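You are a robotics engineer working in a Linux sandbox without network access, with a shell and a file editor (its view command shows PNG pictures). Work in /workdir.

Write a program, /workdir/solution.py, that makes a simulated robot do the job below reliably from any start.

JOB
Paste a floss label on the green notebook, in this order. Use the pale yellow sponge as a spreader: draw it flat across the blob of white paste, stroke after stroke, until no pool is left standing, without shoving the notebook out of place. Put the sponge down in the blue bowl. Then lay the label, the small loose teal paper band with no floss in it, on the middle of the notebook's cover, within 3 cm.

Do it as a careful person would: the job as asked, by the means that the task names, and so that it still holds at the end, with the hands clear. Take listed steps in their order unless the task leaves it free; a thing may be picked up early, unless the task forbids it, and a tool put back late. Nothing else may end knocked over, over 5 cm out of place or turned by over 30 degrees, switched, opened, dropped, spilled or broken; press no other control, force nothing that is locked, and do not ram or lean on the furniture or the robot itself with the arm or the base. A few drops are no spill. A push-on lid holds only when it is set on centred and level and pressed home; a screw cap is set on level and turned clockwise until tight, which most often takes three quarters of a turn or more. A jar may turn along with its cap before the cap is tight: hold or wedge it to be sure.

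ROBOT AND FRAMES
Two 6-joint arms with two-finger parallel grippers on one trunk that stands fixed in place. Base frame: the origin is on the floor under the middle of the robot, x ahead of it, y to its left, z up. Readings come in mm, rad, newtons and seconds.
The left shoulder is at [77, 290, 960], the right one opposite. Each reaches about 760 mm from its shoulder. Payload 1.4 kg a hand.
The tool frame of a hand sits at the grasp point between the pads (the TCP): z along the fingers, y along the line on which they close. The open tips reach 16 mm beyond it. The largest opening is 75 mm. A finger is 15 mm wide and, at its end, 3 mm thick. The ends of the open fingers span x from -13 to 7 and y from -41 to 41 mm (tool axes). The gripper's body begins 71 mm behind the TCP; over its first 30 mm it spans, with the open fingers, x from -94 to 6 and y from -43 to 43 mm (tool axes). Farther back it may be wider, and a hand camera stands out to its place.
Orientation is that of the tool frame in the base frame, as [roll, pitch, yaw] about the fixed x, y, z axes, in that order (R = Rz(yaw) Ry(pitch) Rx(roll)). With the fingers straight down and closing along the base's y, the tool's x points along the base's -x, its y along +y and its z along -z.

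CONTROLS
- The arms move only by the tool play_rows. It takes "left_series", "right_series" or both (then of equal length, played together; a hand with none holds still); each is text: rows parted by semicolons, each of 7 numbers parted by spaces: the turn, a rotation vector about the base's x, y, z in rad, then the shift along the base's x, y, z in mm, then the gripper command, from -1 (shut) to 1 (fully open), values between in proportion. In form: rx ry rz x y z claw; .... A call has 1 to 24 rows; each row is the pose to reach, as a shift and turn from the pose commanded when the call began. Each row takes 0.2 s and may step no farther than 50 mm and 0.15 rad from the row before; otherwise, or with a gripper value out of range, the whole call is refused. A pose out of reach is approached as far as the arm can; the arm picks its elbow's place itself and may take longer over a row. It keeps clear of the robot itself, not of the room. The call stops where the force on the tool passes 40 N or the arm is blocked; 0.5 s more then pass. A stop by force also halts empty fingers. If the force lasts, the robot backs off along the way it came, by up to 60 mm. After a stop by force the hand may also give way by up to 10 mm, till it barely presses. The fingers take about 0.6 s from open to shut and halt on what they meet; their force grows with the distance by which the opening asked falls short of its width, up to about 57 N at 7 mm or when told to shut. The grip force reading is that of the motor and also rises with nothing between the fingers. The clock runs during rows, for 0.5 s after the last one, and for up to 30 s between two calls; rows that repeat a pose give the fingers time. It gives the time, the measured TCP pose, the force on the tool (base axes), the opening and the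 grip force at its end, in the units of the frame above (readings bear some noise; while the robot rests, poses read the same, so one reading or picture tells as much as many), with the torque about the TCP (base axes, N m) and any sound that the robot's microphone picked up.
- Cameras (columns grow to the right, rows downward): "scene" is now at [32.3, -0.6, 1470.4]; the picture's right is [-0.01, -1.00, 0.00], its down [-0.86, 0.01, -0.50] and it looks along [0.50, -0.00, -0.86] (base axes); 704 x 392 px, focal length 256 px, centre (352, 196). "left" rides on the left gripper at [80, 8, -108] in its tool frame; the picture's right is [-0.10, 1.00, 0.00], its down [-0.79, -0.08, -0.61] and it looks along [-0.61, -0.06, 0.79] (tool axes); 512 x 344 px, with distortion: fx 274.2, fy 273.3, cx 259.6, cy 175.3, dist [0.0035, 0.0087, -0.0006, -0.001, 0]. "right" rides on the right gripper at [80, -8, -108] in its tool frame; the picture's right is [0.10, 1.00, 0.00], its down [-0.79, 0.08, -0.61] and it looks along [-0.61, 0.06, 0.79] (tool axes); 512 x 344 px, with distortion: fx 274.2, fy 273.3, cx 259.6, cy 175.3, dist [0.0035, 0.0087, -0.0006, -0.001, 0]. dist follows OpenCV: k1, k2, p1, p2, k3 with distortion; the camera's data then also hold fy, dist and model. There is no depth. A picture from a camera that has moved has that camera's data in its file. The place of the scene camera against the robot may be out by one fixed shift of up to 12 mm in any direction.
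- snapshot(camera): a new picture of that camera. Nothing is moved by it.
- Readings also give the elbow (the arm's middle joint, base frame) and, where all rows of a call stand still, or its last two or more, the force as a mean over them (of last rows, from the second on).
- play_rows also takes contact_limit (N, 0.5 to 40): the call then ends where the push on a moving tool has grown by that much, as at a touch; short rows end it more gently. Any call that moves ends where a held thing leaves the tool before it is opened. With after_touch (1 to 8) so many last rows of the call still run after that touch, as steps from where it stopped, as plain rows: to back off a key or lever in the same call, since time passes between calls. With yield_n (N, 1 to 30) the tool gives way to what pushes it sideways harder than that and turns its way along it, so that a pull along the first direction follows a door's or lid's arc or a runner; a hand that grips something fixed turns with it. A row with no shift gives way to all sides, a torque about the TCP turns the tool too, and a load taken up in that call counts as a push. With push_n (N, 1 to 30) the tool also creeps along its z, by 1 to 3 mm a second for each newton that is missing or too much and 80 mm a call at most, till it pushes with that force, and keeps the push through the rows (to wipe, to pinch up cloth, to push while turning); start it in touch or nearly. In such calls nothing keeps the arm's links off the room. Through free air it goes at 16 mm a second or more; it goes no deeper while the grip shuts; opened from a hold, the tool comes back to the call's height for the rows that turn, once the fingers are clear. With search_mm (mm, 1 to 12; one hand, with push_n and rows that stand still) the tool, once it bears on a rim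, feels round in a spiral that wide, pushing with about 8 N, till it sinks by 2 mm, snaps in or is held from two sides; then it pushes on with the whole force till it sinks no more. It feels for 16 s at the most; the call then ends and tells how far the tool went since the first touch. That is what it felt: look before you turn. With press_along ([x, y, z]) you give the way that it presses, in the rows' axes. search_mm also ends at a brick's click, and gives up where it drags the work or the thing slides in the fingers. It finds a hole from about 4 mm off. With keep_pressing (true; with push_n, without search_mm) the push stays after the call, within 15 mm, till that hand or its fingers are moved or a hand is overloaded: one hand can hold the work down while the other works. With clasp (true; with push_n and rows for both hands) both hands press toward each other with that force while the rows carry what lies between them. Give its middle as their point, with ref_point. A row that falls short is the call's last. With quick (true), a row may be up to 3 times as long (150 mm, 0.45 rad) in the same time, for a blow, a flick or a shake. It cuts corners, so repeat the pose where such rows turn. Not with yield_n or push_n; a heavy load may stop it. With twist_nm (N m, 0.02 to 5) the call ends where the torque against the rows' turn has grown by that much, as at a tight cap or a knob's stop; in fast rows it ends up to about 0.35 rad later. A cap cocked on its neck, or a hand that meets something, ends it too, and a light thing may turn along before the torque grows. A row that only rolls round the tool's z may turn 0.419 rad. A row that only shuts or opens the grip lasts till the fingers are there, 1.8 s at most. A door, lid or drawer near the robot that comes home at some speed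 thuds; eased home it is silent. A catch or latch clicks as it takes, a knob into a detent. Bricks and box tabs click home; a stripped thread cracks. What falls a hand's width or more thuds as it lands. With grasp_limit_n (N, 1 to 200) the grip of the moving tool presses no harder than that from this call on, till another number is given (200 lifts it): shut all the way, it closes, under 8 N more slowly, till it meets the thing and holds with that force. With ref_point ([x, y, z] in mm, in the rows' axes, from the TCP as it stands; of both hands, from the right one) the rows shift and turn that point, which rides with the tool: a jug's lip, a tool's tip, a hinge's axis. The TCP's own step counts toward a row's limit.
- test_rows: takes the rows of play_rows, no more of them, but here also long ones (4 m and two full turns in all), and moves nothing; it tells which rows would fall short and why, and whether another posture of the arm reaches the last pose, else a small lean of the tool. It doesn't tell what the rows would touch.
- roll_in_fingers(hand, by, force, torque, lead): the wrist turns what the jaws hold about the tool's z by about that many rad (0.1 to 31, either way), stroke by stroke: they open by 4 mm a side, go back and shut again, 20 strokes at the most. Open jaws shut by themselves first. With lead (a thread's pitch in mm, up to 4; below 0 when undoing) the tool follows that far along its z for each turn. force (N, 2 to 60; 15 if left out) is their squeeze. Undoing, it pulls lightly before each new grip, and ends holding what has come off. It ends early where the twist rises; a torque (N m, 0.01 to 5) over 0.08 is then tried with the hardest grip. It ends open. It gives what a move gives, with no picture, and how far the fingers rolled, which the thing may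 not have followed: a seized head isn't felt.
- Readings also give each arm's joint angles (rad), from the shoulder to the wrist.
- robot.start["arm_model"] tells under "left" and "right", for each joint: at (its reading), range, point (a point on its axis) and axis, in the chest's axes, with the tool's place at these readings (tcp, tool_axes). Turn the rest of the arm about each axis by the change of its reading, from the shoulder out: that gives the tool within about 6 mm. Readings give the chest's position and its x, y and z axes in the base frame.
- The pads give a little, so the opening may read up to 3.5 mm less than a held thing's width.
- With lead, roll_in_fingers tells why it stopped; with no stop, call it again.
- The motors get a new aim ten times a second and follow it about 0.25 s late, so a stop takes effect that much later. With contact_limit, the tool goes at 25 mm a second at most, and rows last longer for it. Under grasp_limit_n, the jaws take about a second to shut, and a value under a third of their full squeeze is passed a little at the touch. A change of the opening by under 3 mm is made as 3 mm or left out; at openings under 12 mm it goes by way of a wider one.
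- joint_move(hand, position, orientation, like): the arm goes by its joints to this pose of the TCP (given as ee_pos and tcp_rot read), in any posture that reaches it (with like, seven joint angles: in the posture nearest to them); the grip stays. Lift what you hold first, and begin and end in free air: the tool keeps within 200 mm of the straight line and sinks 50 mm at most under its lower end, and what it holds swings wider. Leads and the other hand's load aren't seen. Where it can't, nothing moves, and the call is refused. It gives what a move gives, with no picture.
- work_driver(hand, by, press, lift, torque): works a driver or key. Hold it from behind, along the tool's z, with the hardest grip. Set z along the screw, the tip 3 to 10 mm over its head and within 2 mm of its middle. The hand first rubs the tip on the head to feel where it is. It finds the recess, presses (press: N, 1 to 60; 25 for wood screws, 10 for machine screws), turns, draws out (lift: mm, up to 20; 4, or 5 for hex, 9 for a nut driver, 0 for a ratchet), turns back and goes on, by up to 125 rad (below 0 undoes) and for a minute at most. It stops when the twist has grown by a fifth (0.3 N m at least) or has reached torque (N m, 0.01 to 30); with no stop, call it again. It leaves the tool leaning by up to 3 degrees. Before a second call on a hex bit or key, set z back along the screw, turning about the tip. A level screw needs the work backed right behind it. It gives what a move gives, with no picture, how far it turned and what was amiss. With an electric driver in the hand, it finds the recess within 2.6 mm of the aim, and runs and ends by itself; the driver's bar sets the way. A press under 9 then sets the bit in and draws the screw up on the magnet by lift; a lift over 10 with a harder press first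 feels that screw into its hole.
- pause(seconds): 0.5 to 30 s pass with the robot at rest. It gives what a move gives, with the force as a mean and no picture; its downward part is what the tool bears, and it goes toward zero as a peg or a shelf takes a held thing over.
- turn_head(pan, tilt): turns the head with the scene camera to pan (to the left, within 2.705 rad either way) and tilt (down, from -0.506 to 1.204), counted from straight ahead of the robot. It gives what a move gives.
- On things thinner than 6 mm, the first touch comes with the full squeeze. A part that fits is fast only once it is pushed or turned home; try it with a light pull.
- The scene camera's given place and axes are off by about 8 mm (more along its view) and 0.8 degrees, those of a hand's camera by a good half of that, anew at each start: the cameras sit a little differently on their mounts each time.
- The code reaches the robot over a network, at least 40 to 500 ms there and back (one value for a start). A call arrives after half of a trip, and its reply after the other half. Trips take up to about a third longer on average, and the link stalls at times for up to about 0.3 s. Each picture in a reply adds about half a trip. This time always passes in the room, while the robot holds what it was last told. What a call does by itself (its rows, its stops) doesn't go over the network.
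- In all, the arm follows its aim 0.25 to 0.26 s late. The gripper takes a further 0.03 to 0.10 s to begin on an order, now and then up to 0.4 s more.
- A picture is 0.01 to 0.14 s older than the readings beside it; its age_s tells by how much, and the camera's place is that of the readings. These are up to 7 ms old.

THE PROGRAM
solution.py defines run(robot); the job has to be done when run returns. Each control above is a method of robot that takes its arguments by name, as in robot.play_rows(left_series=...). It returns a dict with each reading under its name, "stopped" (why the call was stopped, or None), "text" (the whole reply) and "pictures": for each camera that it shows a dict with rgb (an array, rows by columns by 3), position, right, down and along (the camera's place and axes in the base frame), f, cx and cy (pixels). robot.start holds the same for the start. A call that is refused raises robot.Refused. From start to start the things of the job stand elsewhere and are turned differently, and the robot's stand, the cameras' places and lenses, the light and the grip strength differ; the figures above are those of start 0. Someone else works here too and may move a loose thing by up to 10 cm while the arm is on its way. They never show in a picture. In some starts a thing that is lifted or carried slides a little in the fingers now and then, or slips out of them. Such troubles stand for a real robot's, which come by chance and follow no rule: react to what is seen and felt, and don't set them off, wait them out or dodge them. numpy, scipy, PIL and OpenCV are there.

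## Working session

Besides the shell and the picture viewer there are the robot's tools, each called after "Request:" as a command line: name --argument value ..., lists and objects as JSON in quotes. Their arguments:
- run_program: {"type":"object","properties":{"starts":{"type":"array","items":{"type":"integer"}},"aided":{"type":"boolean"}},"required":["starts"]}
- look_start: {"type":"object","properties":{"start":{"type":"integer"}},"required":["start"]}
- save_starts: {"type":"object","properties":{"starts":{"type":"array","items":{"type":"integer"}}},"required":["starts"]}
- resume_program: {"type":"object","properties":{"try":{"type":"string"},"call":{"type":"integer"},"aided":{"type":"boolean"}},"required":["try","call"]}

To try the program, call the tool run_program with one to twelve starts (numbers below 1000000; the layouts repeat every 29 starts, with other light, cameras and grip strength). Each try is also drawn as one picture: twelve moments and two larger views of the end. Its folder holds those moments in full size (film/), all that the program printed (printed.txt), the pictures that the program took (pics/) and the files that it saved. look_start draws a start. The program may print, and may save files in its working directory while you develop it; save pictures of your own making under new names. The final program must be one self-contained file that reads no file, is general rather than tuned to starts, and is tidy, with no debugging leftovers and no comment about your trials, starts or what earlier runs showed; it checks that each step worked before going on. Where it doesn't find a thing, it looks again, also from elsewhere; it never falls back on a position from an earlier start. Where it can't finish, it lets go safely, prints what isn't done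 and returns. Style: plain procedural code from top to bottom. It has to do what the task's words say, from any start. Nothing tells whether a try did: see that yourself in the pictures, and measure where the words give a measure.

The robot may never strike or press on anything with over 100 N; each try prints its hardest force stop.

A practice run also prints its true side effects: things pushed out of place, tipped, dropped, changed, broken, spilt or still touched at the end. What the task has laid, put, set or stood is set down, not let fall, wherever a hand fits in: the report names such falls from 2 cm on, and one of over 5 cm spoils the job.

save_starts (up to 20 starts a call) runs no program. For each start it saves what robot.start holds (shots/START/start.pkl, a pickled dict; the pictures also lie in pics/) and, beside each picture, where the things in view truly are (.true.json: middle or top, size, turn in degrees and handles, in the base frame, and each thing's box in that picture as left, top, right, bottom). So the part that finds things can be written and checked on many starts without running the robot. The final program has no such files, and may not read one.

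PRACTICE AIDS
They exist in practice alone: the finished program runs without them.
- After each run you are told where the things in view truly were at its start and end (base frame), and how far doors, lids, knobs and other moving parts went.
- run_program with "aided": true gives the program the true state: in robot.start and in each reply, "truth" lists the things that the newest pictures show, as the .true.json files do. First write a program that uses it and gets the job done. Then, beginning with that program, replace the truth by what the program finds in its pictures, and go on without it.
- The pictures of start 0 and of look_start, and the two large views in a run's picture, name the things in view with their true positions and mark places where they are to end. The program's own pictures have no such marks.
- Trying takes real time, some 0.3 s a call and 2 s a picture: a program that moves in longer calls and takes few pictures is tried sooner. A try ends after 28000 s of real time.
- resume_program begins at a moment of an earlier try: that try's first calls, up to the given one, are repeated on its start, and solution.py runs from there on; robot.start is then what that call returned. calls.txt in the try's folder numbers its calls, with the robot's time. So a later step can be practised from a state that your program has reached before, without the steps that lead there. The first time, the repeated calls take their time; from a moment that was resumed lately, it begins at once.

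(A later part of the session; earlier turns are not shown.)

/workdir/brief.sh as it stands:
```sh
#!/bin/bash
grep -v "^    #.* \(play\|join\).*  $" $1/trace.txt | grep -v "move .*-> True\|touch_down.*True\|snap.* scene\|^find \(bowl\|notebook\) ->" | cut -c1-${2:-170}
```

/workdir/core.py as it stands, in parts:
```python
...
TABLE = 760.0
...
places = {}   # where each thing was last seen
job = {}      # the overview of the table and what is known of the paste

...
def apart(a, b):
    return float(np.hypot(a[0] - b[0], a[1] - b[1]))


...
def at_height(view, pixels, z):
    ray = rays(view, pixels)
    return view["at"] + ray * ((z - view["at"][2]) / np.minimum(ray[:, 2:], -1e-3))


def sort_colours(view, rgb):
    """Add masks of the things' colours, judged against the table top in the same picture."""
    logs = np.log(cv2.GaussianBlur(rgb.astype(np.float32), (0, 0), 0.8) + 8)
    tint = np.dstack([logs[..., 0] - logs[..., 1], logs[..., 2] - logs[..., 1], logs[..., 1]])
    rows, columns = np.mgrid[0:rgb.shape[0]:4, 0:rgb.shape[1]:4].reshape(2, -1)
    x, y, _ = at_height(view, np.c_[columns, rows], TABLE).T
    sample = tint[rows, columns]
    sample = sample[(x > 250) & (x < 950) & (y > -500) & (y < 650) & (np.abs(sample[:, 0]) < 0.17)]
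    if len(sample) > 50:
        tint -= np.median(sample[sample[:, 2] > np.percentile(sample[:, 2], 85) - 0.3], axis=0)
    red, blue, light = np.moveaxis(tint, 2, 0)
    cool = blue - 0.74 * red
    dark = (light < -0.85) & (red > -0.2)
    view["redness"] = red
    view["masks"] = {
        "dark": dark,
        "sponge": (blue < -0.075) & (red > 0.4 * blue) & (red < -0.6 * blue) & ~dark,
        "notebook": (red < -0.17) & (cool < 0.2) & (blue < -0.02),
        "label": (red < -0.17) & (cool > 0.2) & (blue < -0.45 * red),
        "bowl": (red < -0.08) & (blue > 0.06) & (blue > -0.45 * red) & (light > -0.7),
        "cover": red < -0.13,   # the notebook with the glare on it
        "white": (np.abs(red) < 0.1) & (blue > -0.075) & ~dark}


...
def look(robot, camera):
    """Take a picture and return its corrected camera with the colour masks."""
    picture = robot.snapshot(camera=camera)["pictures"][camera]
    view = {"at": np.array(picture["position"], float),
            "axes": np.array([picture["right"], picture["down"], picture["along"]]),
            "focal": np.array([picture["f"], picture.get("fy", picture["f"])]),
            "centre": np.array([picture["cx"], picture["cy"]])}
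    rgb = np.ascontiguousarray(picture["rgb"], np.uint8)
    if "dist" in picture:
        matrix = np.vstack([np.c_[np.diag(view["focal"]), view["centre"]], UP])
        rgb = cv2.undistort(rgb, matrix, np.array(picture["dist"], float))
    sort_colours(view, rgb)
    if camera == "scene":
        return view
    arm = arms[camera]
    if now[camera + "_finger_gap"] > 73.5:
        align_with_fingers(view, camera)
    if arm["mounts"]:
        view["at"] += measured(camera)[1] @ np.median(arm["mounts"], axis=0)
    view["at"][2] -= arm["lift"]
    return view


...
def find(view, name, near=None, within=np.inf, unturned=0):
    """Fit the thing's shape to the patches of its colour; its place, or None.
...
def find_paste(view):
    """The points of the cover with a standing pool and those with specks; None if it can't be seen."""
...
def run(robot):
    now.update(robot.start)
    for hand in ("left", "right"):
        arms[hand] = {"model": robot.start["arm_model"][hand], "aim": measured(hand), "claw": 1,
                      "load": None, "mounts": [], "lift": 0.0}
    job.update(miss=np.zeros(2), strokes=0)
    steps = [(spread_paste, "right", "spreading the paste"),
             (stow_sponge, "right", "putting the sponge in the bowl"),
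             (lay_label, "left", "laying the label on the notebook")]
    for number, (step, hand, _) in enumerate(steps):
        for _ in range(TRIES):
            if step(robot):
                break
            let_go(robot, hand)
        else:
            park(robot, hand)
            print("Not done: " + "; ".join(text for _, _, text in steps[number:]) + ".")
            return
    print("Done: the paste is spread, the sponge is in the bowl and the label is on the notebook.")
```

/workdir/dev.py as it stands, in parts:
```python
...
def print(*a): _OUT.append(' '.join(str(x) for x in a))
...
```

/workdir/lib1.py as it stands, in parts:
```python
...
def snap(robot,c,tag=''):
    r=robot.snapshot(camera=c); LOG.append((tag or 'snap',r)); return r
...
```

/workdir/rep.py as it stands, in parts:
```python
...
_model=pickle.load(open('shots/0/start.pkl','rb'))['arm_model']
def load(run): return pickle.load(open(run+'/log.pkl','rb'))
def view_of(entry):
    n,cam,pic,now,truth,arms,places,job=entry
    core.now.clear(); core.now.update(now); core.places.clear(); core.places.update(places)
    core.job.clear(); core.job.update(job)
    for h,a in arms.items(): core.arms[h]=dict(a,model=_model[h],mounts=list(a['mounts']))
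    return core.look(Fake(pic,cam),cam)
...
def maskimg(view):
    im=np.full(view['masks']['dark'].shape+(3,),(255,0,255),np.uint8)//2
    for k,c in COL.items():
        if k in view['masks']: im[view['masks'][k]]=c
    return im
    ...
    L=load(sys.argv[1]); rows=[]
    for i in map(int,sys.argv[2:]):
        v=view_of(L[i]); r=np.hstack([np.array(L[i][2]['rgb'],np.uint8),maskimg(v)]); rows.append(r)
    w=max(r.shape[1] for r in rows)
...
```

```bash
cd /workdir && ./brief.sh runs/020_start66 170 | tail -60
```

```text
fetch_sponge -> True 
  #84 snap10 right
find bowl [361 -366 1.93] 200 200 -> [357 -366 2.04] 
sight right bowl 844.00 ((-25, 0), (50, 0), (-70, 70)) -> <> 
set_down right [357 -366 2.04] 768.00 -0.22 -> True 
find sponge -> [386 -377 2.84] 
find label -> [313 408 1.31] 
survey bowl sponge -> True 
stow_sponge -> True 
find sponge -> [386 -377 -0.29] 
find label -> [313 409 1.30] 
survey notebook label -> True 
locate_label -> True 
  #106 snap13 left
find label [313 409 1.30] 170 0 -> [304 401 1.50] 
approach label -> True 
   test left hand would fall short: row 1 (row 1: the arm would meet the robot's body; short by 4.0 mm and 0.017 rad; 
   test left hand would fall short: row 1 (row 1: the arm would meet the robot's body; short by 30.0 mm and 0.122 rad;
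   test left hand would fall short: row 1 (row 1: the arm would meet the robot's body; short by 45.0 mm and 0.209 rad;
   test left hand would fall short: row 1 (row 1: the arm would meet the robot's body; short by 54.0 mm and 0.297 rad;
   test left hand would fall short: row 1 (row 1: the arm would meet the robot's body; short by 4.0 mm and 0.017 rad; 
   test left hand would fall short: row 1 (row 1: the arm would meet the robot's body; short by 31.0 mm and 0.087 rad;
   test left hand would fall short: row 1 (row 1: the arm would meet the robot's body; short by 45.0 mm and 0.175 rad;
   test left hand would fall short: row 1 (row 1: the arm would meet the robot's body; short by 54.0 mm and 0.262 rad;
choose_grasp label [0.26 0.44 0.61 0.79] -> (0.28, 0.26, 46) 
  #117 snap14 left
find label [304 401 1.50] 130 35 -> [304 405 1.49] 
hover label [0.26 0.44 0.61 0.79] -> (0.28, 0.26, 46) 
  #124 snap15 left
find label [304 405 1.49] 50 50 -> [303 408 1.50] 
feel_beside label 0.28 0.26 46 -> [303 408 1.50] 
      move left [297 402 812] [R] -> False  err [2.70 0.80 2.40]
take label [0.26 0.44 0.61 0.79] -> False  lift -0.5 mounts ([4.30 -2.57 -5.00], [4.59 -2.97 -5.20])
lay_label -> False 
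let_go left -> None 
find sponge -> [386 -377 -0.29] 
find label -> [320 410 1.47] 
survey notebook label -> True 
locate_label -> True 
  #137 snap17 left
find label [320 410 1.47] 170 0 -> [311 402 1.76] 
approach label -> True 
choose_grasp label [0.26 0.44 0.61 0.79] -> (0.18, 0.26, 46) 
  #140 snap18 left
find label [311 402 1.76] 130 35 -> [310 406 1.74] 
hover label [0.26 0.44 0.61 0.79] -> (0.18, 0.26, 46) 
  #147 snap19 left
find label [310 406 1.74] 50 50 -> [308 410 1.78] 
feel_beside label 0.18 0.26 46 -> [308 410 1.78] 
take label [0.26 0.44 0.61 0.79] -> True  lift -0.2 mounts ([4.45 -3.00 -4.65], [4.58 -3.07 -4.93])
  #153 snap20 left
find notebook [444 44 1.57] 200 200 -> [424 56 1.62] 
sight left notebook 801.00 ((-80, 0), (-10, 0)) -> <> 
set_down left [424 56] 773.00 -0.59 -> True 
find sponge -> [386 -377 2.86] 
find label -> [448 44 0.99] 
survey notebook label -> True 
locate_label -> True 
lay_label -> True 
Done: the paste is spread, the sponge is in the bowl and the label is on the notebook.
```

```bash
cd /workdir && python rep.py runs/020_start67 1 7 13 16
```

```text
(no output)
```

View /tmp/a.png

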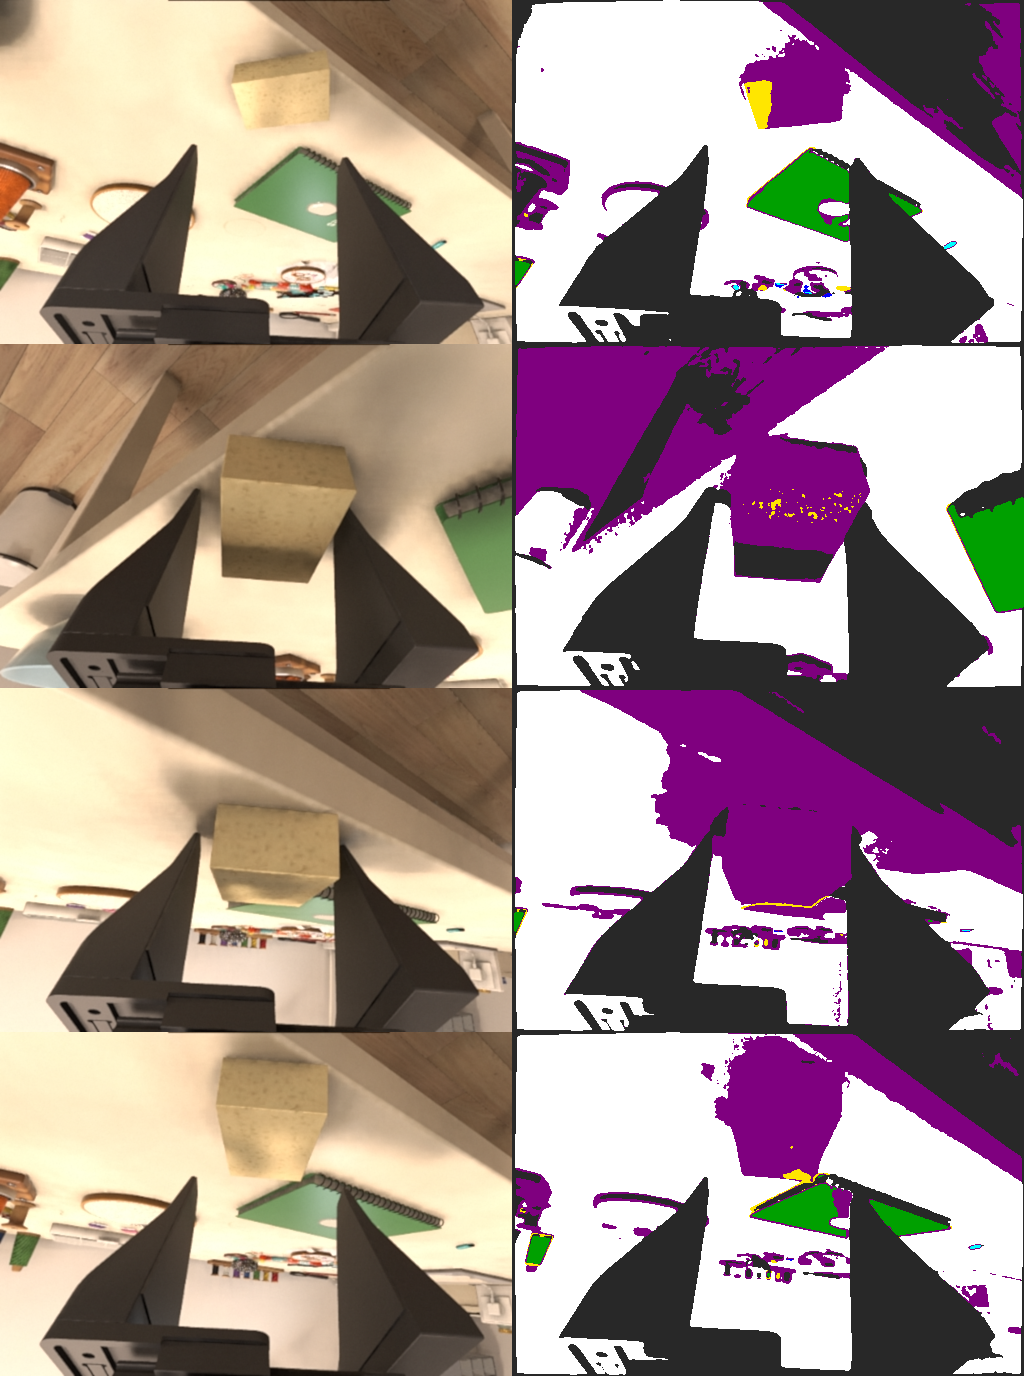

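```bash
cd /workdir && cat > /tmp/t2.py <<'E'
import sys; sys.path.insert(0,'/workdir')
import rep, core, numpy as np, cv2
L=rep.load('runs/020_start67')
for i in (1,7,13,16):
    v=rep.view_of(L[i]); rgb=np.array(L[i][2]['rgb'],np.uint8)
    b=cv2.GaussianBlur(rgb.astype(np.float32),(0,0),0.8); logs=np.log(b+8)
    tint=np.dstack([logs[...,0]-logs[...,1],logs[...,2]-logs[...,1],logs[...,1]])
    rows,cols=np.mgrid[0:rgb.shape[0]:4,0:rgb.shape[1]:4].reshape(2,-1)
    x,y,_=core.at_height(v,np.c_[cols,rows],760).T
    ok=(x>250)&(x<950)&(y>-500)&(y<650)
    s=tint[rows,cols][ok]; c=b[rows,cols][ok]
    print('pic',i)
    for lo in range(110,256,15):
        m=(c[:,1]>=lo)&(c[:,1]<lo+15)
        if m.sum()>10: print('  G',lo,m.sum(),np.round(np.median(c[m],0)),np.round(np.median(s[m],0)[:2],3))
    for name,(u,w) in {1:{'top':(290,105),'side':(290,70)},7:{'top':(280,180),'side':(280,105),'far':(275,222)},13:{'front':(275,150),'top':(275,200)},16:{'front':(270,50),'top':(275,115)}}[i].items():
        print('  sponge',name,np.round(b[w-3:w+3,u-5:u+5].mean((0,1))),np.round(tint[w-3:w+3,u-5:u+5].mean((0,1))[:2],3))
E
python /tmp/t2.py; ls runs | tr '\n' ' '; ls shots | wc -l
```

```text
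pic 1
  G 110 181 [140. 116.  87.] [ 0.195 -0.236]
  G 125 240 [161. 134. 105.] [ 0.172 -0.223]
  G 140 268 [171. 148. 101.] [ 0.151 -0.37 ]
  G 155 250 [181. 163. 124.] [ 0.107 -0.274]
  G 170 304 [201. 176. 143.] [ 0.136 -0.196]
  G 185 271 [227. 193. 154.] [ 0.149 -0.199]
  G 200 338 [242. 208. 170.] [ 0.143 -0.19 ]
  G 215 440 [254. 223. 185.] [ 0.12  -0.184]
  G 230 2600 [255. 241. 200.] [ 0.055 -0.176]
  G 245 1284 [255. 249. 208.] [ 0.022 -0.17 ]
  sponge top [251. 210. 149.] [ 0.173 -0.328]
  sponge side [181. 150. 100.] [ 0.181 -0.375]
pic 7
  G 110 818 [146. 118.  87.] [ 0.216 -0.273]
  G 125 1196 [162. 134. 102.] [ 0.178 -0.234]
  G 140 1740 [175. 147. 114.] [ 0.158 -0.225]
  G 155 1132 [189. 161. 131.] [ 0.139 -0.19 ]
  G 170 463 [199. 173. 144.] [ 0.134 -0.175]
  G 185 110 [222. 194. 160.] [ 0.138 -0.183]
  G 200 128 [239. 208. 171.] [ 0.139 -0.187]
  G 215 223 [253. 224. 186.] [ 0.115 -0.183]
  G 230 719 [255. 240. 200.] [ 0.058 -0.176]
  G 245 453 [255. 249. 209.] [ 0.022 -0.17 ]
  sponge top [176. 144.  96.] [ 0.188 -0.376]
  sponge side [135. 107.  70.] [ 0.214 -0.394]
  sponge far [101.  81.  53.] [ 0.204 -0.373]
pic 13
  G 110 359 [141. 118.  92.] [ 0.171 -0.22 ]
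  G 125 1168 [160. 133. 105.] [ 0.172 -0.222]
  G 140 574 [178. 147. 102.] [ 0.183 -0.361]
  G 155 192 [191. 163. 132.] [ 0.146 -0.2  ]
  G 170 198 [204. 178. 144.] [ 0.14  -0.187]
  G 185 190 [219. 194. 160.] [ 0.138 -0.183]
  G 200 173 [240. 209. 173.] [ 0.14 -0.18]
  G 215 269 [254. 223. 185.] [ 0.122 -0.18 ]
  G 230 708 [255. 242. 202.] [ 0.047 -0.176]
  G 245 1623 [255. 251. 211.] [ 0.014 -0.168]
  sponge front [176. 145.  98.] [ 0.186 -0.364]
  sponge top [142. 119.  85.] [ 0.169 -0.314]
pic 16
  G 110 177 [147. 121.  92.] [ 0.178 -0.232]
  G 125 478 [159. 133. 104.] [ 0.173 -0.222]
  G 140 418 [176. 149. 102.] [ 0.177 -0.363]
  G 155 356 [186. 162. 118.] [ 0.138 -0.323]
  G 170 431 [206. 176. 140.] [ 0.142 -0.225]
  G 185 225 [223. 191. 156.] [ 0.139 -0.19 ]
  G 200 246 [242. 208. 170.] [ 0.146 -0.193]
  G 215 393 [255. 224. 185.] [ 0.12  -0.185]
  G 230 1730 [255. 240. 200.] [ 0.059 -0.176]
  G 245 1399 [255. 250. 211.] [ 0.017 -0.168]
  sponge front [175. 145.  98.] [ 0.182 -0.362]
  sponge top [254. 216. 154.] [ 0.156 -0.325]
002_start1 003_start0 004_start0 005_start0 006_start0 007_start0 008_start0 009_start0 010_start0 011_start0 012_start1 012_start10 012_start2 012_start3 012_start4 012_start5 012_start6 012_start7 012_start8 012_start9 013_start11 013_start12 013_start13 013_start14 013_start15 013_start16 013_start17 013_start18 013_start19 013_start6 014_start14 014_start16 014_start19 014_start2 014_start4 014_start6 014_start8 014_start9 015_start8 016_start11 016_start19 016_start6 016_start8 017_start12 017_start16 017_start29 017_start30 017_start31 017_start32 017_start33 017_start34 017_start35 017_start36 017_start37 017_start38 018_start39 018_start40 018_start42 018_start43 018_start44 018_start46 018_start47 018_start48 019_start39 019_start40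 019_start42 019_start43 019_start44 019_start46 019_start47 019_start48 020_start58 020_start59 020_start60 020_start61 020_start62 020_start63 020_start64 020_start65 020_start66 020_start67 020_start68 020_start69 20
```

```bash
cd /workdir && cp core.py core_v6.py && python - <<'E'
s=open('core.py').read()
old=s[s.index('    logs = np.log(cv2.GaussianBlur(rgb'):s.index('    cool = blue - 0.74')]
new='''    smooth = cv2.GaussianBlur(rgb.astype(np.float32), (0, 0), 0.8)
    logs, burnt = np.log(smooth + 8), smooth > 248
    logs -= table_colour(view, logs, burnt.any(axis=2))
    logs = np.where(burnt, logs.max(axis=2, keepdims=True), logs)   # a burnt-out channel counts as full
    light = logs[..., 1]
    red, blue = logs[..., 0] - light, logs[..., 2] - light
'''
s=s.replace(old,new)
s=s.replace('''def sort_colours(view, rgb):''','''def table_colour(view, logs, burnt):
    """The logarithms of the lit table's colour. Burnt-out pixels tell its brightness but not its tint."""
    rows, columns = np.mgrid[0:burnt.shape[0]:4, 0:burnt.shape[1]:4].reshape(2, -1)
    x, y, _ = at_height(view, np.c_[columns, rows], TABLE).T
    light = logs[rows, columns, 1]
    tint = logs[rows, columns] - light[:, None]
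    table = (x > 250) & (x < 950) & (y > -500) & (y < 650) & (tint[:, 0] > -0.15) & (tint[:, 0] < 0.24)
    whole = table & ~burnt[rows, columns]
    if whole.sum() < 50:
        return np.median(logs[rows, columns], axis=0)
    lit, sound = (part & (light > np.percentile(light[part], 85) - 0.3) for part in (table, whole))
    return np.median(light[lit]) + np.median(tint[sound], axis=0)


def sort_colours(view, rgb):''')
open('core.py','w').write(s)
E
cat > /tmp/t3.py <<'E'
import sys,glob,os; sys.path.insert(0,'/workdir')
import rep, core, numpy as np, cv2
tc=core.table_colour; rec=[]
def g(v,l,b):
    r=tc(v,l,b); rec.append((r,b.mean())); return r
core.table_colour=g
for run in sorted(glob.glob('runs/01[2-9]*')+glob.glob('runs/02*')):
    if not os.path.exists(run+'/log.pkl'): continue
    try: L=rep.load(run)
    except Exception as e: continue
    out={}
    for e in L:
        try: rep.view_of(e)
        except Exception as ex: continue
        r,b=rec[-1]; out.setdefault(e[1],[]).append((r[0]-r[1],r[2]-r[1],np.exp(r[1])-8,b))
    print(run[5:],' | '.join('%s r%.2f..%.2f b%.2f..%.2f G%d..%d burnt%.2f'%(k[0],a[:,0].min(),a[:,0].max(),a[:,1].min(),a[:,1].max(),a[:,2].min(),a[:,2].max(),a[:,3].max()) for k,a in ((k,np.array(v)) for k,v in out.items())))
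E
python /tmp/t3.py; nproc
```

```text
012_start1 s r0.04..0.04 b-0.09..-0.09 G229..229 burnt0.02 | r r-0.10..-0.09 b-0.02..-0.01 G222..245 burnt0.11 | l r0.01..0.01 b-0.08..-0.07 G219..253 burnt0.25
012_start10 s r0.05..0.05 b-0.11..-0.11 G172..173 burnt0.00 | r r-0.10..0.08 b-0.16..0.01 G208..247 burnt0.32 | l r0.05..0.05 b-0.13..-0.12 G190..199 burnt0.00
012_start2 s r0.07..0.07 b-0.10..-0.10 G186..187 burnt0.00 | r r0.04..0.05 b-0.12..-0.11 G196..250 burnt0.25 | l r0.05..0.05 b-0.11..-0.11 G171..207 burnt0.00
012_start3 s r-0.02..-0.02 b-0.07..-0.07 G235..235 burnt0.08 | r r0.03..0.04 b-0.09..-0.08 G199..228 burnt0.04 | l r0.04..0.05 b-0.10..-0.10 G188..206 burnt0.00
012_start4 s r0.05..0.06 b-0.16..-0.16 G233..235 burnt0.13 | r r0.05..0.06 b-0.17..-0.15 G215..240 burnt0.25 | l r0.06..0.06 b-0.15..-0.13 G214..227 burnt0.07
012_start5 s r0.05..0.05 b-0.13..-0.13 G198..199 burnt0.00 | r r-0.06..0.08 b-0.14..-0.01 G200..231 burnt0.19 | l r0.09..0.09 b-0.15..-0.15 G159..207 burnt0.01
012_start6 s r0.03..0.03 b-0.11..-0.11 G182..183 burnt0.00 | r r0.06..0.07 b-0.13..-0.13 G217..249 burnt0.35 | l r0.04..0.05 b-0.13..-0.13 G173..216 burnt0.02
012_start7 s r0.04..0.04 b-0.09..-0.09 G211..211 burnt0.00 | r r-0.02..-0.00 b-0.06..-0.04 G210..253 burnt0.31 | l r0.07..0.07 b-0.11..-0.10 G194..218 burnt0.05
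012_start8 s r0.07..0.07 b-0.14..-0.14 G178..179 burnt0.00 | r r0.09..0.09 b-0.13..-0.13 G175..213 burnt0.01 | l r0.07..0.08 b-0.13..-0.13 G172..200 burnt0.00
012_start9 s r0.02..0.03 b-0.10..-0.10 G206..207 burnt0.00 | r r0.07..0.09 b-0.19..-0.17 G148..216 burnt0.02 | l r0.07..0.07 b-0.15..-0.14 G184..226 burnt0.16
013_start11 s r0.02..0.02 b-0.09..-0.09 G214..215 burnt0.00 | r r0.03..0.03 b-0.09..-0.08 G176..195 burnt0.00 | l r0.02..0.02 b-0.08..-0.07 G176..195 burnt0.00
013_start12 s r0.06..0.06 b-0.13..-0.13 G196..196 burnt0.00 | r r0.07..0.08 b-0.15..-0.14 G172..211 burnt0.05
013_start13 s r0.05..0.05 b-0.05..-0.05 G210..211 burnt0.01 | r r0.05..0.05 b-0.07..-0.07 G195..213 burnt0.00 | l r0.05..0.06 b-0.04..-0.03 G186..203 burnt0.04
013_start14 s r0.10..0.10 b-0.17..-0.17 G192..193 burnt0.00 | r r0.05..0.06 b-0.13..-0.10 G194..224 burnt0.03 | l r0.04..0.05 b-0.15..-0.14 G204..221 burnt0.08
013_start15 s r0.09..0.09 b-0.12..-0.12 G215..216 burnt0.02 | r r0.07..0.07 b-0.14..-0.13 G197..222 burnt0.08 | l r0.07..0.08 b-0.13..-0.12 G189..214 burnt0.07
013_start16 s r0.08..0.08 b-0.12..-0.11 G201..204 burnt0.00 | r r0.07..0.08 b-0.12..-0.11 G175..192 burnt0.00 | l r0.09..0.09 b-0.12..-0.12 G161..199 burnt0.00
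013_start17 s r0.03..0.03 b-0.11..-0.11 G198..198 burnt0.00 | r r0.05..0.07 b-0.14..-0.12 G166..228 burnt0.18 | l r0.07..0.07 b-0.14..-0.13 G172..208 burnt0.01
013_start18 s r0.01..0.01 b-0.10..-0.10 G196..196 burnt0.00 | r r0.05..0.06 b-0.12..-0.12 G169..193 burnt0.00 | l r0.08..0.09 b-0.14..-0.14 G181..189 burnt0.00
013_start19 s r0.02..0.02 b-0.07..-0.07 G211..213 burnt0.00 | r r-0.01..0.01 b-0.06..-0.05 G177..218 burnt0.00 | l r0.01..0.02 b-0.08..-0.07 G210..235 burnt0.12
013_start6 s r0.03..0.03 b-0.11..-0.11 G182..183 burnt0.00 | r r0.02..0.07 b-0.13..-0.12 G218..249 burnt0.36 | l r0.04..0.05 b-0.13..-0.13 G185..210 burnt0.02
014_start14 s r0.10..0.10 b-0.17..-0.17 G191..192 burnt0.00 | l r0.04..0.05 b-0.15..-0.14 G170..221 burnt0.13
014_start16 s r0.08..0.08 b-0.11..-0.11 G201..202 burnt0.00 | l r0.09..0.09 b-0.12..-0.11 G168..190 burnt0.00
014_start19 s r0.02..0.02 b-0.07..-0.07 G210..213 burnt0.00 | l r0.01..0.02 b-0.08..-0.07 G202..238 burnt0.16
014_start2 s r0.07..0.07 b-0.10..-0.10 G186..186 burnt0.00 | l r0.05..0.05 b-0.11..-0.11 G168..207 burnt0.00
014_start4 s r0.05..0.05 b-0.16..-0.16 G233..233 burnt0.13 | l r0.05..0.06 b-0.14..-0.12 G202..235 burnt0.35
014_start6 s r0.03..0.03 b-0.11..-0.11 G182..182 burnt0.00 | l r0.04..0.05 b-0.13..-0.13 G167..212 burnt0.01
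014_start8 s r0.07..0.07 b-0.14..-0.14 G178..178 burnt0.00 | l r0.07..0.07 b-0.13..-0.13 G174..190 burnt0.00
014_start9 s r0.02..0.03 b-0.10..-0.10 G206..207 burnt0.00 | l r0.07..0.07 b-0.15..-0.14 G174..196 burnt0.00
016_start11 s r0.02..0.02 b-0.09..-0.09 G214..214 burnt0.00 | l r0.02..0.03 b-0.08..-0.08 G162..206 burnt0.00
016_start19 s r0.02..0.02 b-0.07..-0.07 G210..213 burnt0.00 | l r0.01..0.02 b-0.08..-0.07 G193..232 burnt0.20
016_start6 s r0.03..0.03 b-0.11..-0.11 G182..182 burnt0.00 | l r0.04..0.05 b-0.13..-0.13 G151..210 burnt0.02
016_start8 s r0.07..0.07 b-0.14..-0.14 G178..178 burnt0.00 | l r0.07..0.07 b-0.13..-0.12 G169..205 burnt0.03
017_start12 s r0.06..0.06 b-0.13..-0.13 G196..197 burnt0.00 | r r0.04..0.08 b-0.15..-0.12 G188..231 burnt0.14 | l r0.07..0.08 b-0.16..-0.15 G189..212 burnt0.00
017_start16 s r0.08..0.08 b-0.11..-0.11 G201..203 burnt0.00 | r r0.07..0.08 b-0.12..-0.11 G168..191 burnt0.00 | l r0.09..0.09 b-0.12..-0.12 G176..188 burnt0.00
017_start29 s r0.03..0.03 b-0.10..-0.10 G208..210 burnt0.00 | r r0.01..0.02 b-0.10..-0.10 G180..219 burnt0.01 | l r0.05..0.05 b-0.12..-0.11 G184..206 burnt0.00
017_start30 s r0.05..0.05 b-0.12..-0.12 G208..209 burnt0.00 | r r0.07..0.07 b-0.14..-0.13 G177..207 burnt0.01 | l r-0.01..-0.01 b-0.09..-0.09 G183..204 burnt0.00
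017_start31 s r0.07..0.07 b-0.10..-0.10 G168..169 burnt0.00 | r r0.08..0.09 b-0.13..-0.12 G169..219 burnt0.07 | l r0.09..0.10 b-0.12..-0.11 G180..193 burnt0.00
017_start32 s r0.02..0.02 b-0.13..-0.13 G183..184 burnt0.00 | r r0.06..0.07 b-0.15..-0.15 G191..217 burnt0.04 | l r0.07..0.08 b-0.16..-0.15 G158..197 burnt0.00
017_start33 s r0.06..0.06 b-0.11..-0.11 G238..239 burnt0.18 | r r0.04..0.06 b-0.13..-0.11 G214..249 burnt0.21 | l r0.04..0.05 b-0.17..-0.16 G222..237 burnt0.24
017_start34 s r0.08..0.08 b-0.16..-0.15 G183..187 burnt0.00 | r r-0.06..0.15 b-0.38..-0.05 G212..251 burnt0.36 | l r0.08..0.08 b-0.20..-0.20 G180..189 burnt0.00
017_start35 s r0.02..0.02 b-0.12..-0.12 G226..226 burnt0.00 | r r0.05..0.05 b-0.10..-0.10 G159..201 burnt0.00 | l r0.04..0.05 b-0.13..-0.12 G181..232 burnt0.16
017_start36 s r0.06..0.06 b-0.13..-0.13 G217..218 burnt0.00 | r r0.07..0.09 b-0.16..-0.14 G183..220 burnt0.11 | l r0.10..0.11 b-0.17..-0.16 G203..224 burnt0.27
017_start37 s r0.08..0.08 b-0.13..-0.13 G190..190 burnt0.00 | r r0.07..0.09 b-0.16..-0.15 G181..210 burnt0.00 | l r0.02..0.03 b-0.11..-0.10 G191..205 burnt0.00
017_start38 s r0.01..0.01 b-0.12..-0.12 G193..195 burnt0.00 | r r0.03..0.05 b-0.13..-0.10 G147..225 burnt0.02 | l r0.07..0.07 b-0.15..-0.15 G185..217 burnt0.11
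018_start39 s r0.09..0.09 b-0.15..-0.15 G203..205 burnt0.00 | r r0.07..0.08 b-0.14..-0.13 G177..224 burnt0.11
018_start40 s r0.08..0.08 b-0.15..-0.15 G191..193 burnt0.00 | r r0.02..0.02 b-0.13..-0.11 G171..214 burnt0.00
018_start42 s r0.08..0.08 b-0.13..-0.13 G200..201 burnt0.00 | r r0.09..0.10 b-0.14..-0.12 G156..202 burnt0.05
018_start43 s r0.03..0.03 b-0.11..-0.11 G186..189 burnt0.00 | r r0.03..0.04 b-0.12..-0.11 G152..181 burnt0.00
018_start44 s r0.10..0.10 b-0.13..-0.13 G175..176 burnt0.00 | r r0.08..0.09 b-0.14..-0.13 G174..221 burnt0.11
018_start46 s r0.05..0.05 b-0.12..-0.12 G179..180 burnt0.00 | r r0.06..0.07 b-0.17..-0.14 G136..210 burnt0.04
018_start47 s r0.05..0.05 b-0.12..-0.12 G203..204 burnt0.00 | r r0.04..0.04 b-0.10..-0.10 G177..210 burnt0.00
018_start48 s r0.05..0.05 b-0.13..-0.13 G193..193 burnt0.00 | r r0.06..0.07 b-0.14..-0.13 G177..211 burnt0.01
019_start39 s r0.09..0.09 b-0.15..-0.15 G203..205 burnt0.00 | r r0.07..0.08 b-0.14..-0.13 G146..218 burnt0.03 | l r0.05..0.07 b-0.13..-0.12 G164..191 burnt0.01
019_start40 s r0.08..0.08 b-0.15..-0.15 G190..193 burnt0.00 | r r0.02..0.02 b-0.13..-0.11 G167..210 burnt0.00 | l r0.02..0.02 b-0.14..-0.13 G162..197 burnt0.00
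019_start42 s r0.08..0.08 b-0.13..-0.13 G200..201 burnt0.00 | r r0.09..0.10 b-0.14..-0.12 G160..199 burnt0.00 | l r0.10..0.12 b-0.15..-0.13 G179..217 burnt0.17
019_start43 s r0.03..0.03 b-0.11..-0.11 G186..189 burnt0.00 | r r0.03..0.04 b-0.12..-0.11 G146..185 burnt0.00 | l r0.04..0.05 b-0.11..-0.11 G152..178 burnt0.00
019_start44 s r0.10..0.10 b-0.13..-0.13 G175..176 burnt0.00 | r r0.08..0.09 b-0.14..-0.13 G177..218 burnt0.11 | l r0.08..0.08 b-0.12..-0.12 G176..203 burnt0.00
019_start46 s r0.05..0.05 b-0.12..-0.12 G179..180 burnt0.00 | r r0.06..0.06 b-0.16..-0.14 G137..209 burnt0.01
019_start47 s r0.05..0.05 b-0.12..-0.12 G204..205 burnt0.00 | r r0.03..0.04 b-0.10..-0.10 G177..206 burnt0.00 | l r0.04..0.04 b-0.13..-0.12 G178..194 burnt0.00
019_start48 s r0.05..0.05 b-0.13..-0.13 G193..193 burnt0.00 | r r0.06..0.07 b-0.14..-0.13 G177..228 burnt0.20 | l r0.02..0.03 b-0.11..-0.10 G194..230 burnt0.19
020_start58 s r0.01..0.01 b-0.11..-0.11 G212..213 burnt0.00 | r r-0.00..0.01 b-0.13..-0.13 G162..193 burnt0.00 | l r-0.00..-0.00 b-0.11..-0.10 G184..210 burnt0.00
020_start59 s r0.07..0.07 b-0.13..-0.13 G222..224 burnt0.04 | r r0.03..0.04 b-0.11..-0.10 G156..183 burnt0.00 | l r0.04..0.05 b-0.12..-0.11 G186..214 burnt0.00
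020_start60 s r0.06..0.06 b-0.15..-0.15 G222..223 burnt0.02 | r r0.07..0.08 b-0.16..-0.16 G165..203 burnt0.00 | l r0.06..0.07 b-0.15..-0.15 G198..234 burnt0.24
020_start61 s r0.10..0.11 b-0.17..-0.17 G210..211 burnt0.02 | r r0.08..0.10 b-0.13..-0.12 G198..222 burnt0.09 | l r0.07..0.08 b-0.16..-0.15 G203..215 burnt0.06
020_start62 s r0.05..0.05 b-0.11..-0.11 G213..215 burnt0.00 | r r-0.05..0.09 b-0.14..-0.00 G211..245 burnt0.30 | l r0.01..0.02 b-0.10..-0.09 G230..240 burnt0.21
020_start63 s r0.03..0.03 b-0.14..-0.14 G203..204 burnt0.00 | r r0.04..0.05 b-0.13..-0.12 G203..238 burnt0.22 | l r0.03..0.03 b-0.13..-0.13 G189..206 burnt0.00
020_start64 s r0.10..0.10 b-0.17..-0.17 G212..214 burnt0.00 | r r0.09..0.10 b-0.18..-0.17 G193..216 burnt0.05 | l r0.07..0.07 b-0.15..-0.14 G157..185 burnt0.00
020_start65 s r0.07..0.07 b-0.13..-0.13 G188..189 burnt0.00 | r r0.07..0.08 b-0.14..-0.13 G181..206 burnt0.00 | l r0.03..0.04 b-0.11..-0.11 G172..196 burnt0.00
020_start66 s r0.08..0.08 b-0.17..-0.17 G185..186 burnt0.00 | r r0.09..0.10 b-0.17..-0.16 G188..220 burnt0.09 | l r-0.02..-0.01 b-0.11..-0.10 G181..214 burnt0.00
020_start67 s r0.09..0.09 b-0.16..-0.16 G220..220 burnt0.03 | r r0.14..0.17 b-0.22..-0.19 G154..245 burnt0.41
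020_start68 s r0.09..0.09 b-0.13..-0.13 G199..200 burnt0.00 | r r0.02..0.02 b-0.08..-0.07 G172..201 burnt0.00 | l r-0.00..-0.00 b-0.07..-0.07 G220..242 burnt0.21
020_start69 s r0.02..0.02 b-0.13..-0.12 G233..236 burnt0.03 | r r-0.10..0.08 b-0.18..-0.00 G223..249 burnt0.34 | l r0.05..0.06 b-0.14..-0.14 G180..214 burnt0.01
2
```

```bash
cd /workdir && python - <<'E'
s=open('core.py').read()
old=s[s.index('def table_colour'):s.index('def sort_colours')]
new='''def table_colour(view, logs, burnt):
    """The logarithms of the lit table's colour.

    Burnt-out pixels tell no tint, and a close view may hold few others, so a camera's tint is
    taken over all its pictures.
    """
    rows, columns = np.mgrid[0:burnt.shape[0]:4, 0:burnt.shape[1]:4].reshape(2, -1)
    x, y, _ = at_height(view, np.c_[columns, rows], TABLE).T
    light = logs[rows, columns, 1]
    tint = logs[rows, columns] - light[:, None]
    table = (x > 250) & (x < 950) & (y > -500) & (y < 650) & (np.abs(tint[:, 0] - 0.03) < 0.2)
    if table.sum() < 50:
        table[:] = True
    light -= (bright := np.percentile(light[table], 85))
    tints[view["camera"]].extend(tint[table & (light > -0.4) & ~burnt[rows, columns]])
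    return bright + np.median(light[table & (light > -0.3)]) + np.median(tints[view["camera"]], axis=0)


'''
s=s.replace(old,new)
s=s.replace('''    view = {"at": np.array(picture["position"], float),''','''    view = {"camera": camera, "at": np.array(picture["position"], float),''')
s=s.replace('''job = {}      # the overview''','''tints = {}    # per camera: samples of the table's tint
job = {}      # the overview''')
s=s.replace('''    job.update(miss=np.zeros(2), strokes=0)
''','''    tints.update({camera: [np.zeros(3)] for camera in ("scene", "left", "right")})
    job.update(miss=np.zeros(2), strokes=0)
''')
open('core.py','w').write(s)
r=open('rep.py').read()
r=r.replace("def load(run): return pickle.load(open(run+'/log.pkl','rb'))","""def load(run):
    if hasattr(core,'tints'): core.tints.update({c:[np.zeros(3)] for c in ('scene','left','right')})
    return pickle.load(open(run+'/log.pkl','rb'))""")
r=r.replace("""    for i in map(int,sys.argv[2:]):
        v=view_of(L[i]);""","""    V=[view_of(e) for e in L[:max(map(int,sys.argv[2:]))+1]]
    for i in map(int,sys.argv[2:]):
        v=V[i];""")
open('rep.py','w').write(r)
E
sed -i "s#glob.glob('runs/01\[2-9\]\*')+glob.glob('runs/02\*')#['runs/'+x for x in '012_start1 012_start10 012_start5 012_start7 013_start6 017_start34 017_start33 020_start62 020_start67 020_start69'.split()]#" /tmp/t3.py; python /tmp/t3.py
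cat > aug.py <<'E'
"""replay the find calls of logged runs with altered pictures: aug.py dr db gain RUNS..."""
import sys,re,time,importlib,numpy as np,os
sys.path.insert(0,'/workdir')
if os.environ.get('CORE'): sys.modules['core']=importlib.import_module(os.environ['CORE'])
import rep, core
dr,db,gain=map(float,sys.argv[1:4])
def calls(run):
    out={}; cur=None
    for l in open(run+'/trace.txt'):
        m=re.search(r'snap(\d+)',l)
        if m: cur=int(m.group(1)); continue
        m=re.match(r'find (\w+) (?:\[(.*?)\] (\d+) ?(\d+)? )?-> (None|\[(.*?)\])',l)
        if m:
            near=None if m.group(2) is None else np.array(m.group(2).split(),float)
            res=None if m.group(5)=='None' else np.array(m.group(6).split(),float)
            out.setdefault(cur,[]).append((m.group(1),near,float(m.group(3) or 'inf'),float(m.group(4) or 0),res))
        m=re.match(r'find_paste (\d+) (\d+)',l)
        if m: out.setdefault(cur,[]).append(('paste',int(m.group(1)),int(m.group(2)),0,0))
    return out
n=0;bad=0;errs=[]
for run in sys.argv[4:]:
    L=rep.load(run); C=calls(run)
    for i,e in enumerate(L):
        pic=dict(e[2]); pic['rgb']=np.clip(np.array(pic['rgb'],float)*gain*np.exp([dr,0,db]),0,255).astype(np.uint8)
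        v=rep.view_of((e[0],e[1],pic)+tuple(e[3:]))
        for name,near,within,unt,res in C.get(i,[]):
            if name=='paste':
                p=core.find_paste(v); n+=1
                if p is None or abs(len(p[0])-near)>0.3*near+20 or abs(len(p[1])-within)>0.6*within+8:
                    print(run[5:],i,'paste',near,within,'->',None if p is None else (len(p[0]),len(p[1]))); bad+=1
                continue
            r=core.find(v,name,near,within,unt); n+=1
            if r is not None: core.places[name]=r
            elif res is not None: core.places[name]=res
            if (r is None)!=(res is None) or (r is not None and core.apart(r,res)>6):
                print(run[5:],i,e[1],name,res,'->',None if r is None else np.round(r,1)); bad+=1
            elif r is not None: errs.append(core.apart(r,res))
print('calls',n,'differ',bad,'mean shift %.2f'%np.mean(errs))
E
time python aug.py 0 0 1 runs/020_start*
```

```text
012_start1 s r0.04..0.04 b-0.09..-0.09 G229..229 burnt0.02 | r r-0.10..-0.09 b-0.02..-0.02 G222..244 burnt0.11 | l r0.01..0.01 b-0.08..-0.07 G219..253 burnt0.25
012_start10 s r0.05..0.05 b-0.11..-0.11 G172..173 burnt0.00 | r r0.07..0.08 b-0.15..-0.14 G208..247 burnt0.32 | l r0.05..0.05 b-0.12..-0.12 G190..199 burnt0.00
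012_start5 s r0.05..0.05 b-0.13..-0.13 G198..199 burnt0.00 | r r0.08..0.08 b-0.14..-0.14 G200..231 burnt0.19 | l r0.09..0.09 b-0.15..-0.15 G159..207 burnt0.01
012_start7 s r0.04..0.04 b-0.09..-0.09 G211..211 burnt0.00 | r r-0.01..-0.01 b-0.05..-0.04 G210..253 burnt0.31 | l r0.07..0.07 b-0.11..-0.10 G194..218 burnt0.05
013_start6 s r0.03..0.03 b-0.11..-0.11 G182..183 burnt0.00 | r r0.06..0.07 b-0.13..-0.13 G218..249 burnt0.36 | l r0.04..0.04 b-0.13..-0.13 G185..210 burnt0.02
017_start33 s r0.06..0.06 b-0.11..-0.11 G238..239 burnt0.18 | r r0.05..0.05 b-0.13..-0.12 G214..249 burnt0.21 | l r0.04..0.04 b-0.16..-0.16 G222..237 burnt0.24
017_start34 s r0.08..0.08 b-0.16..-0.16 G183..187 burnt0.00 | r r0.11..0.12 b-0.21..-0.20 G212..251 burnt0.36 | l r0.08..0.08 b-0.20..-0.20 G180..189 burnt0.00
020_start62 s r0.05..0.05 b-0.11..-0.11 G213..215 burnt0.00 | r r0.08..0.09 b-0.14..-0.13 G211..245 burnt0.30 | l r0.01..0.01 b-0.09..-0.09 G230..240 burnt0.21
020_start67 s r0.09..0.09 b-0.16..-0.16 G220..220 burnt0.03 | r r0.14..0.14 b-0.19..-0.19 G163..245 burnt0.41
020_start69 s r0.02..0.02 b-0.13..-0.12 G233..236 burnt0.03 | r r0.05..0.06 b-0.15..-0.15 G223..249 burnt0.34 | l r0.05..0.05 b-0.14..-0.14 G180..214 burnt0.01
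020_start67 1 right sponge None -> [ 361.  -111.2    2.3]
020_start67 3 right sponge None -> [ 360.8 -111.2    2.4]
020_start67 6 right sponge [ 369.   -120.      2.36] -> [ 363.9 -115.7    2.4]
020_start67 7 right sponge None -> [ 363.9 -115.9    2.4]
020_start67 13 right sponge None -> [ 367.8 -128.4    0.5]
020_start67 16 right sponge None -> [ 369.3 -125.2    0.5]
020_start67 19 right sponge None -> [ 369.5 -126.2    0.5]
020_start69 2 right sponge [ 312.  -207.     0.6] -> [ 306.3 -210.6    0.6]
020_start69 8 right bowl None -> [ 403.7 -392.7    1.9]
calls 422 differ 9 mean shift 0.50
real	0m28.264s
user	0m26.972s
sys	0m0.778s
```

```bash
cd /workdir && R="runs/020_start5[89] runs/020_start6[0-68] runs/017_start3[3468]"; (for a in "0 0 1.15" "0.07 -0.07 1.05" "0 0 0.7"; do echo "== $a"; python aug.py $a $R; done) > /tmp/o1.txt 2>&1 & (for a in "-0.1 0.1 1.05" "0.05 0.06 1.0" "-0.06 -0.06 1.1"; do echo "== $a"; python aug.py $a $R; done) > /tmp/o2.txt 2>&1; wait; cat /tmp/o1.txt /tmp/o2.txt | cut -c1-130
```

```text
== 0 0 1.15
020_start59 0 scene sponge [ 4.48e+02 -2.02e+02 -1.50e-01] -> None
020_start64 0 scene sponge [ 5.20e+02 -1.07e+02  3.00e-01] -> [ 5.267e+02 -1.100e+02  3.000e-01]
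017_start33 0 scene sponge [ 3.98e+02 -9.50e+01  2.20e-01] -> None
017_start34 1 right sponge [ 381.  -181.     0.9] -> None
017_start34 4 right notebook [470.    17.     1.37] -> [478.7  17.5   1.3]
017_start34 8 right bowl None -> [ 446.5 -374.5    1.4]
017_start34 9 right bowl [ 424.   -362.      1.82] -> [ 451.6 -370.3    3.4]
calls 484 differ 7 mean shift 0.73
== 0.07 -0.07 1.05
017_start33 9 scene bowl [ 400.   -337.      2.44] -> None
017_start34 1 right sponge [ 381.  -181.     0.9] -> None
017_start34 4 right notebook [470.    17.     1.37] -> [479.2  18.5   1.3]
017_start34 8 right bowl None -> [ 446.3 -374.6    1.7]
017_start34 9 right bowl [ 424.   -362.      1.82] -> [ 450.8 -370.3    2.7]
017_start36 9 right notebook [453.    82.     1.38] -> [444.9  77.4   1.5]
calls 484 differ 6 mean shift 0.69
== 0 0 0.7
017_start34 4 right notebook [470.    17.     1.37] -> [478.3  17.7   1.3]
017_start34 8 right bowl None -> [ 446.9 -374.9    1.6]
017_start34 9 right bowl [ 424.   -362.      1.82] -> [ 450.  -370.1    2.9]
calls 484 differ 3 mean shift 0.54
== -0.1 0.1 1.05
017_start34 4 right notebook [470.    17.     1.37] -> [479.2  18.4   1.3]
017_start34 4 paste 1406 1 -> None
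017_start34 8 right bowl None -> [ 446.7 -375.     1.6]
017_start34 9 right bowl [ 424.   -362.      1.82] -> [ 450.4 -370.1    2.9]
calls 484 differ 4 mean shift 0.58
== 0.05 0.06 1.0
017_start34 4 right notebook [470.    17.     1.37] -> [479.2  18.4   1.3]
017_start34 8 right bowl None -> [ 446.4 -374.9    1.2]
017_start34 9 right bowl [ 424.   -362.      1.82] -> [ 450.6 -370.2    3.5]
calls 484 differ 3 mean shift 0.60
== -0.06 -0.06 1.1
017_start33 0 scene sponge [ 3.98e+02 -9.50e+01  2.20e-01] -> None
017_start34 4 right notebook [470.    17.     1.37] -> [478.3  17.5   1.3]
017_start34 8 right bowl None -> [ 446.5 -374.9    1.5]
017_start34 9 right bowl [ 424.   -362.      1.82] -> [ 450.5 -370.2    2.9]
calls 484 differ 4 mean shift 0.59
```

```bash
cd /workdir && cat > /tmp/t4.py <<'E'
import sys; sys.path.insert(0,'/workdir')
import rep, core, numpy as np, cv2
from PIL import Image
rows=[]
for run,i,augs in (('017_start33',0,[(0,0,1),(0,0,1.07),(0,0,1.15)]),('017_start33',9,[(0,0,1),(0.07,-0.07,1.05),(0,0,1.15)]),('020_start59',0,[(0,0,1),(0,0,1.1),(0,0,1.15)])):
    ims=[];ms=[]
    for dr,db,g in augs:
        L=rep.load('runs/'+run); e=L[i]
        pic=dict(e[2]); pic['rgb']=np.clip(np.array(pic['rgb'],float)*g*np.exp([dr,0,db]),0,255).astype(np.uint8)
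        v=rep.view_of((e[0],e[1],pic)+tuple(e[3:]))
        sl=np.s_[150:260,290:530]
        ims.append(pic['rgb'][sl]); ms.append(rep.maskimg(v)[sl])
    rows+= [np.hstack(ims),np.hstack(ms)]
Image.fromarray(cv2.resize(np.vstack(rows),None,fx=2,fy=2,interpolation=cv2.INTER_NEAREST)).save('/tmp/a.png')
E
python /tmp/t4.py
```

```text
(no output)
```

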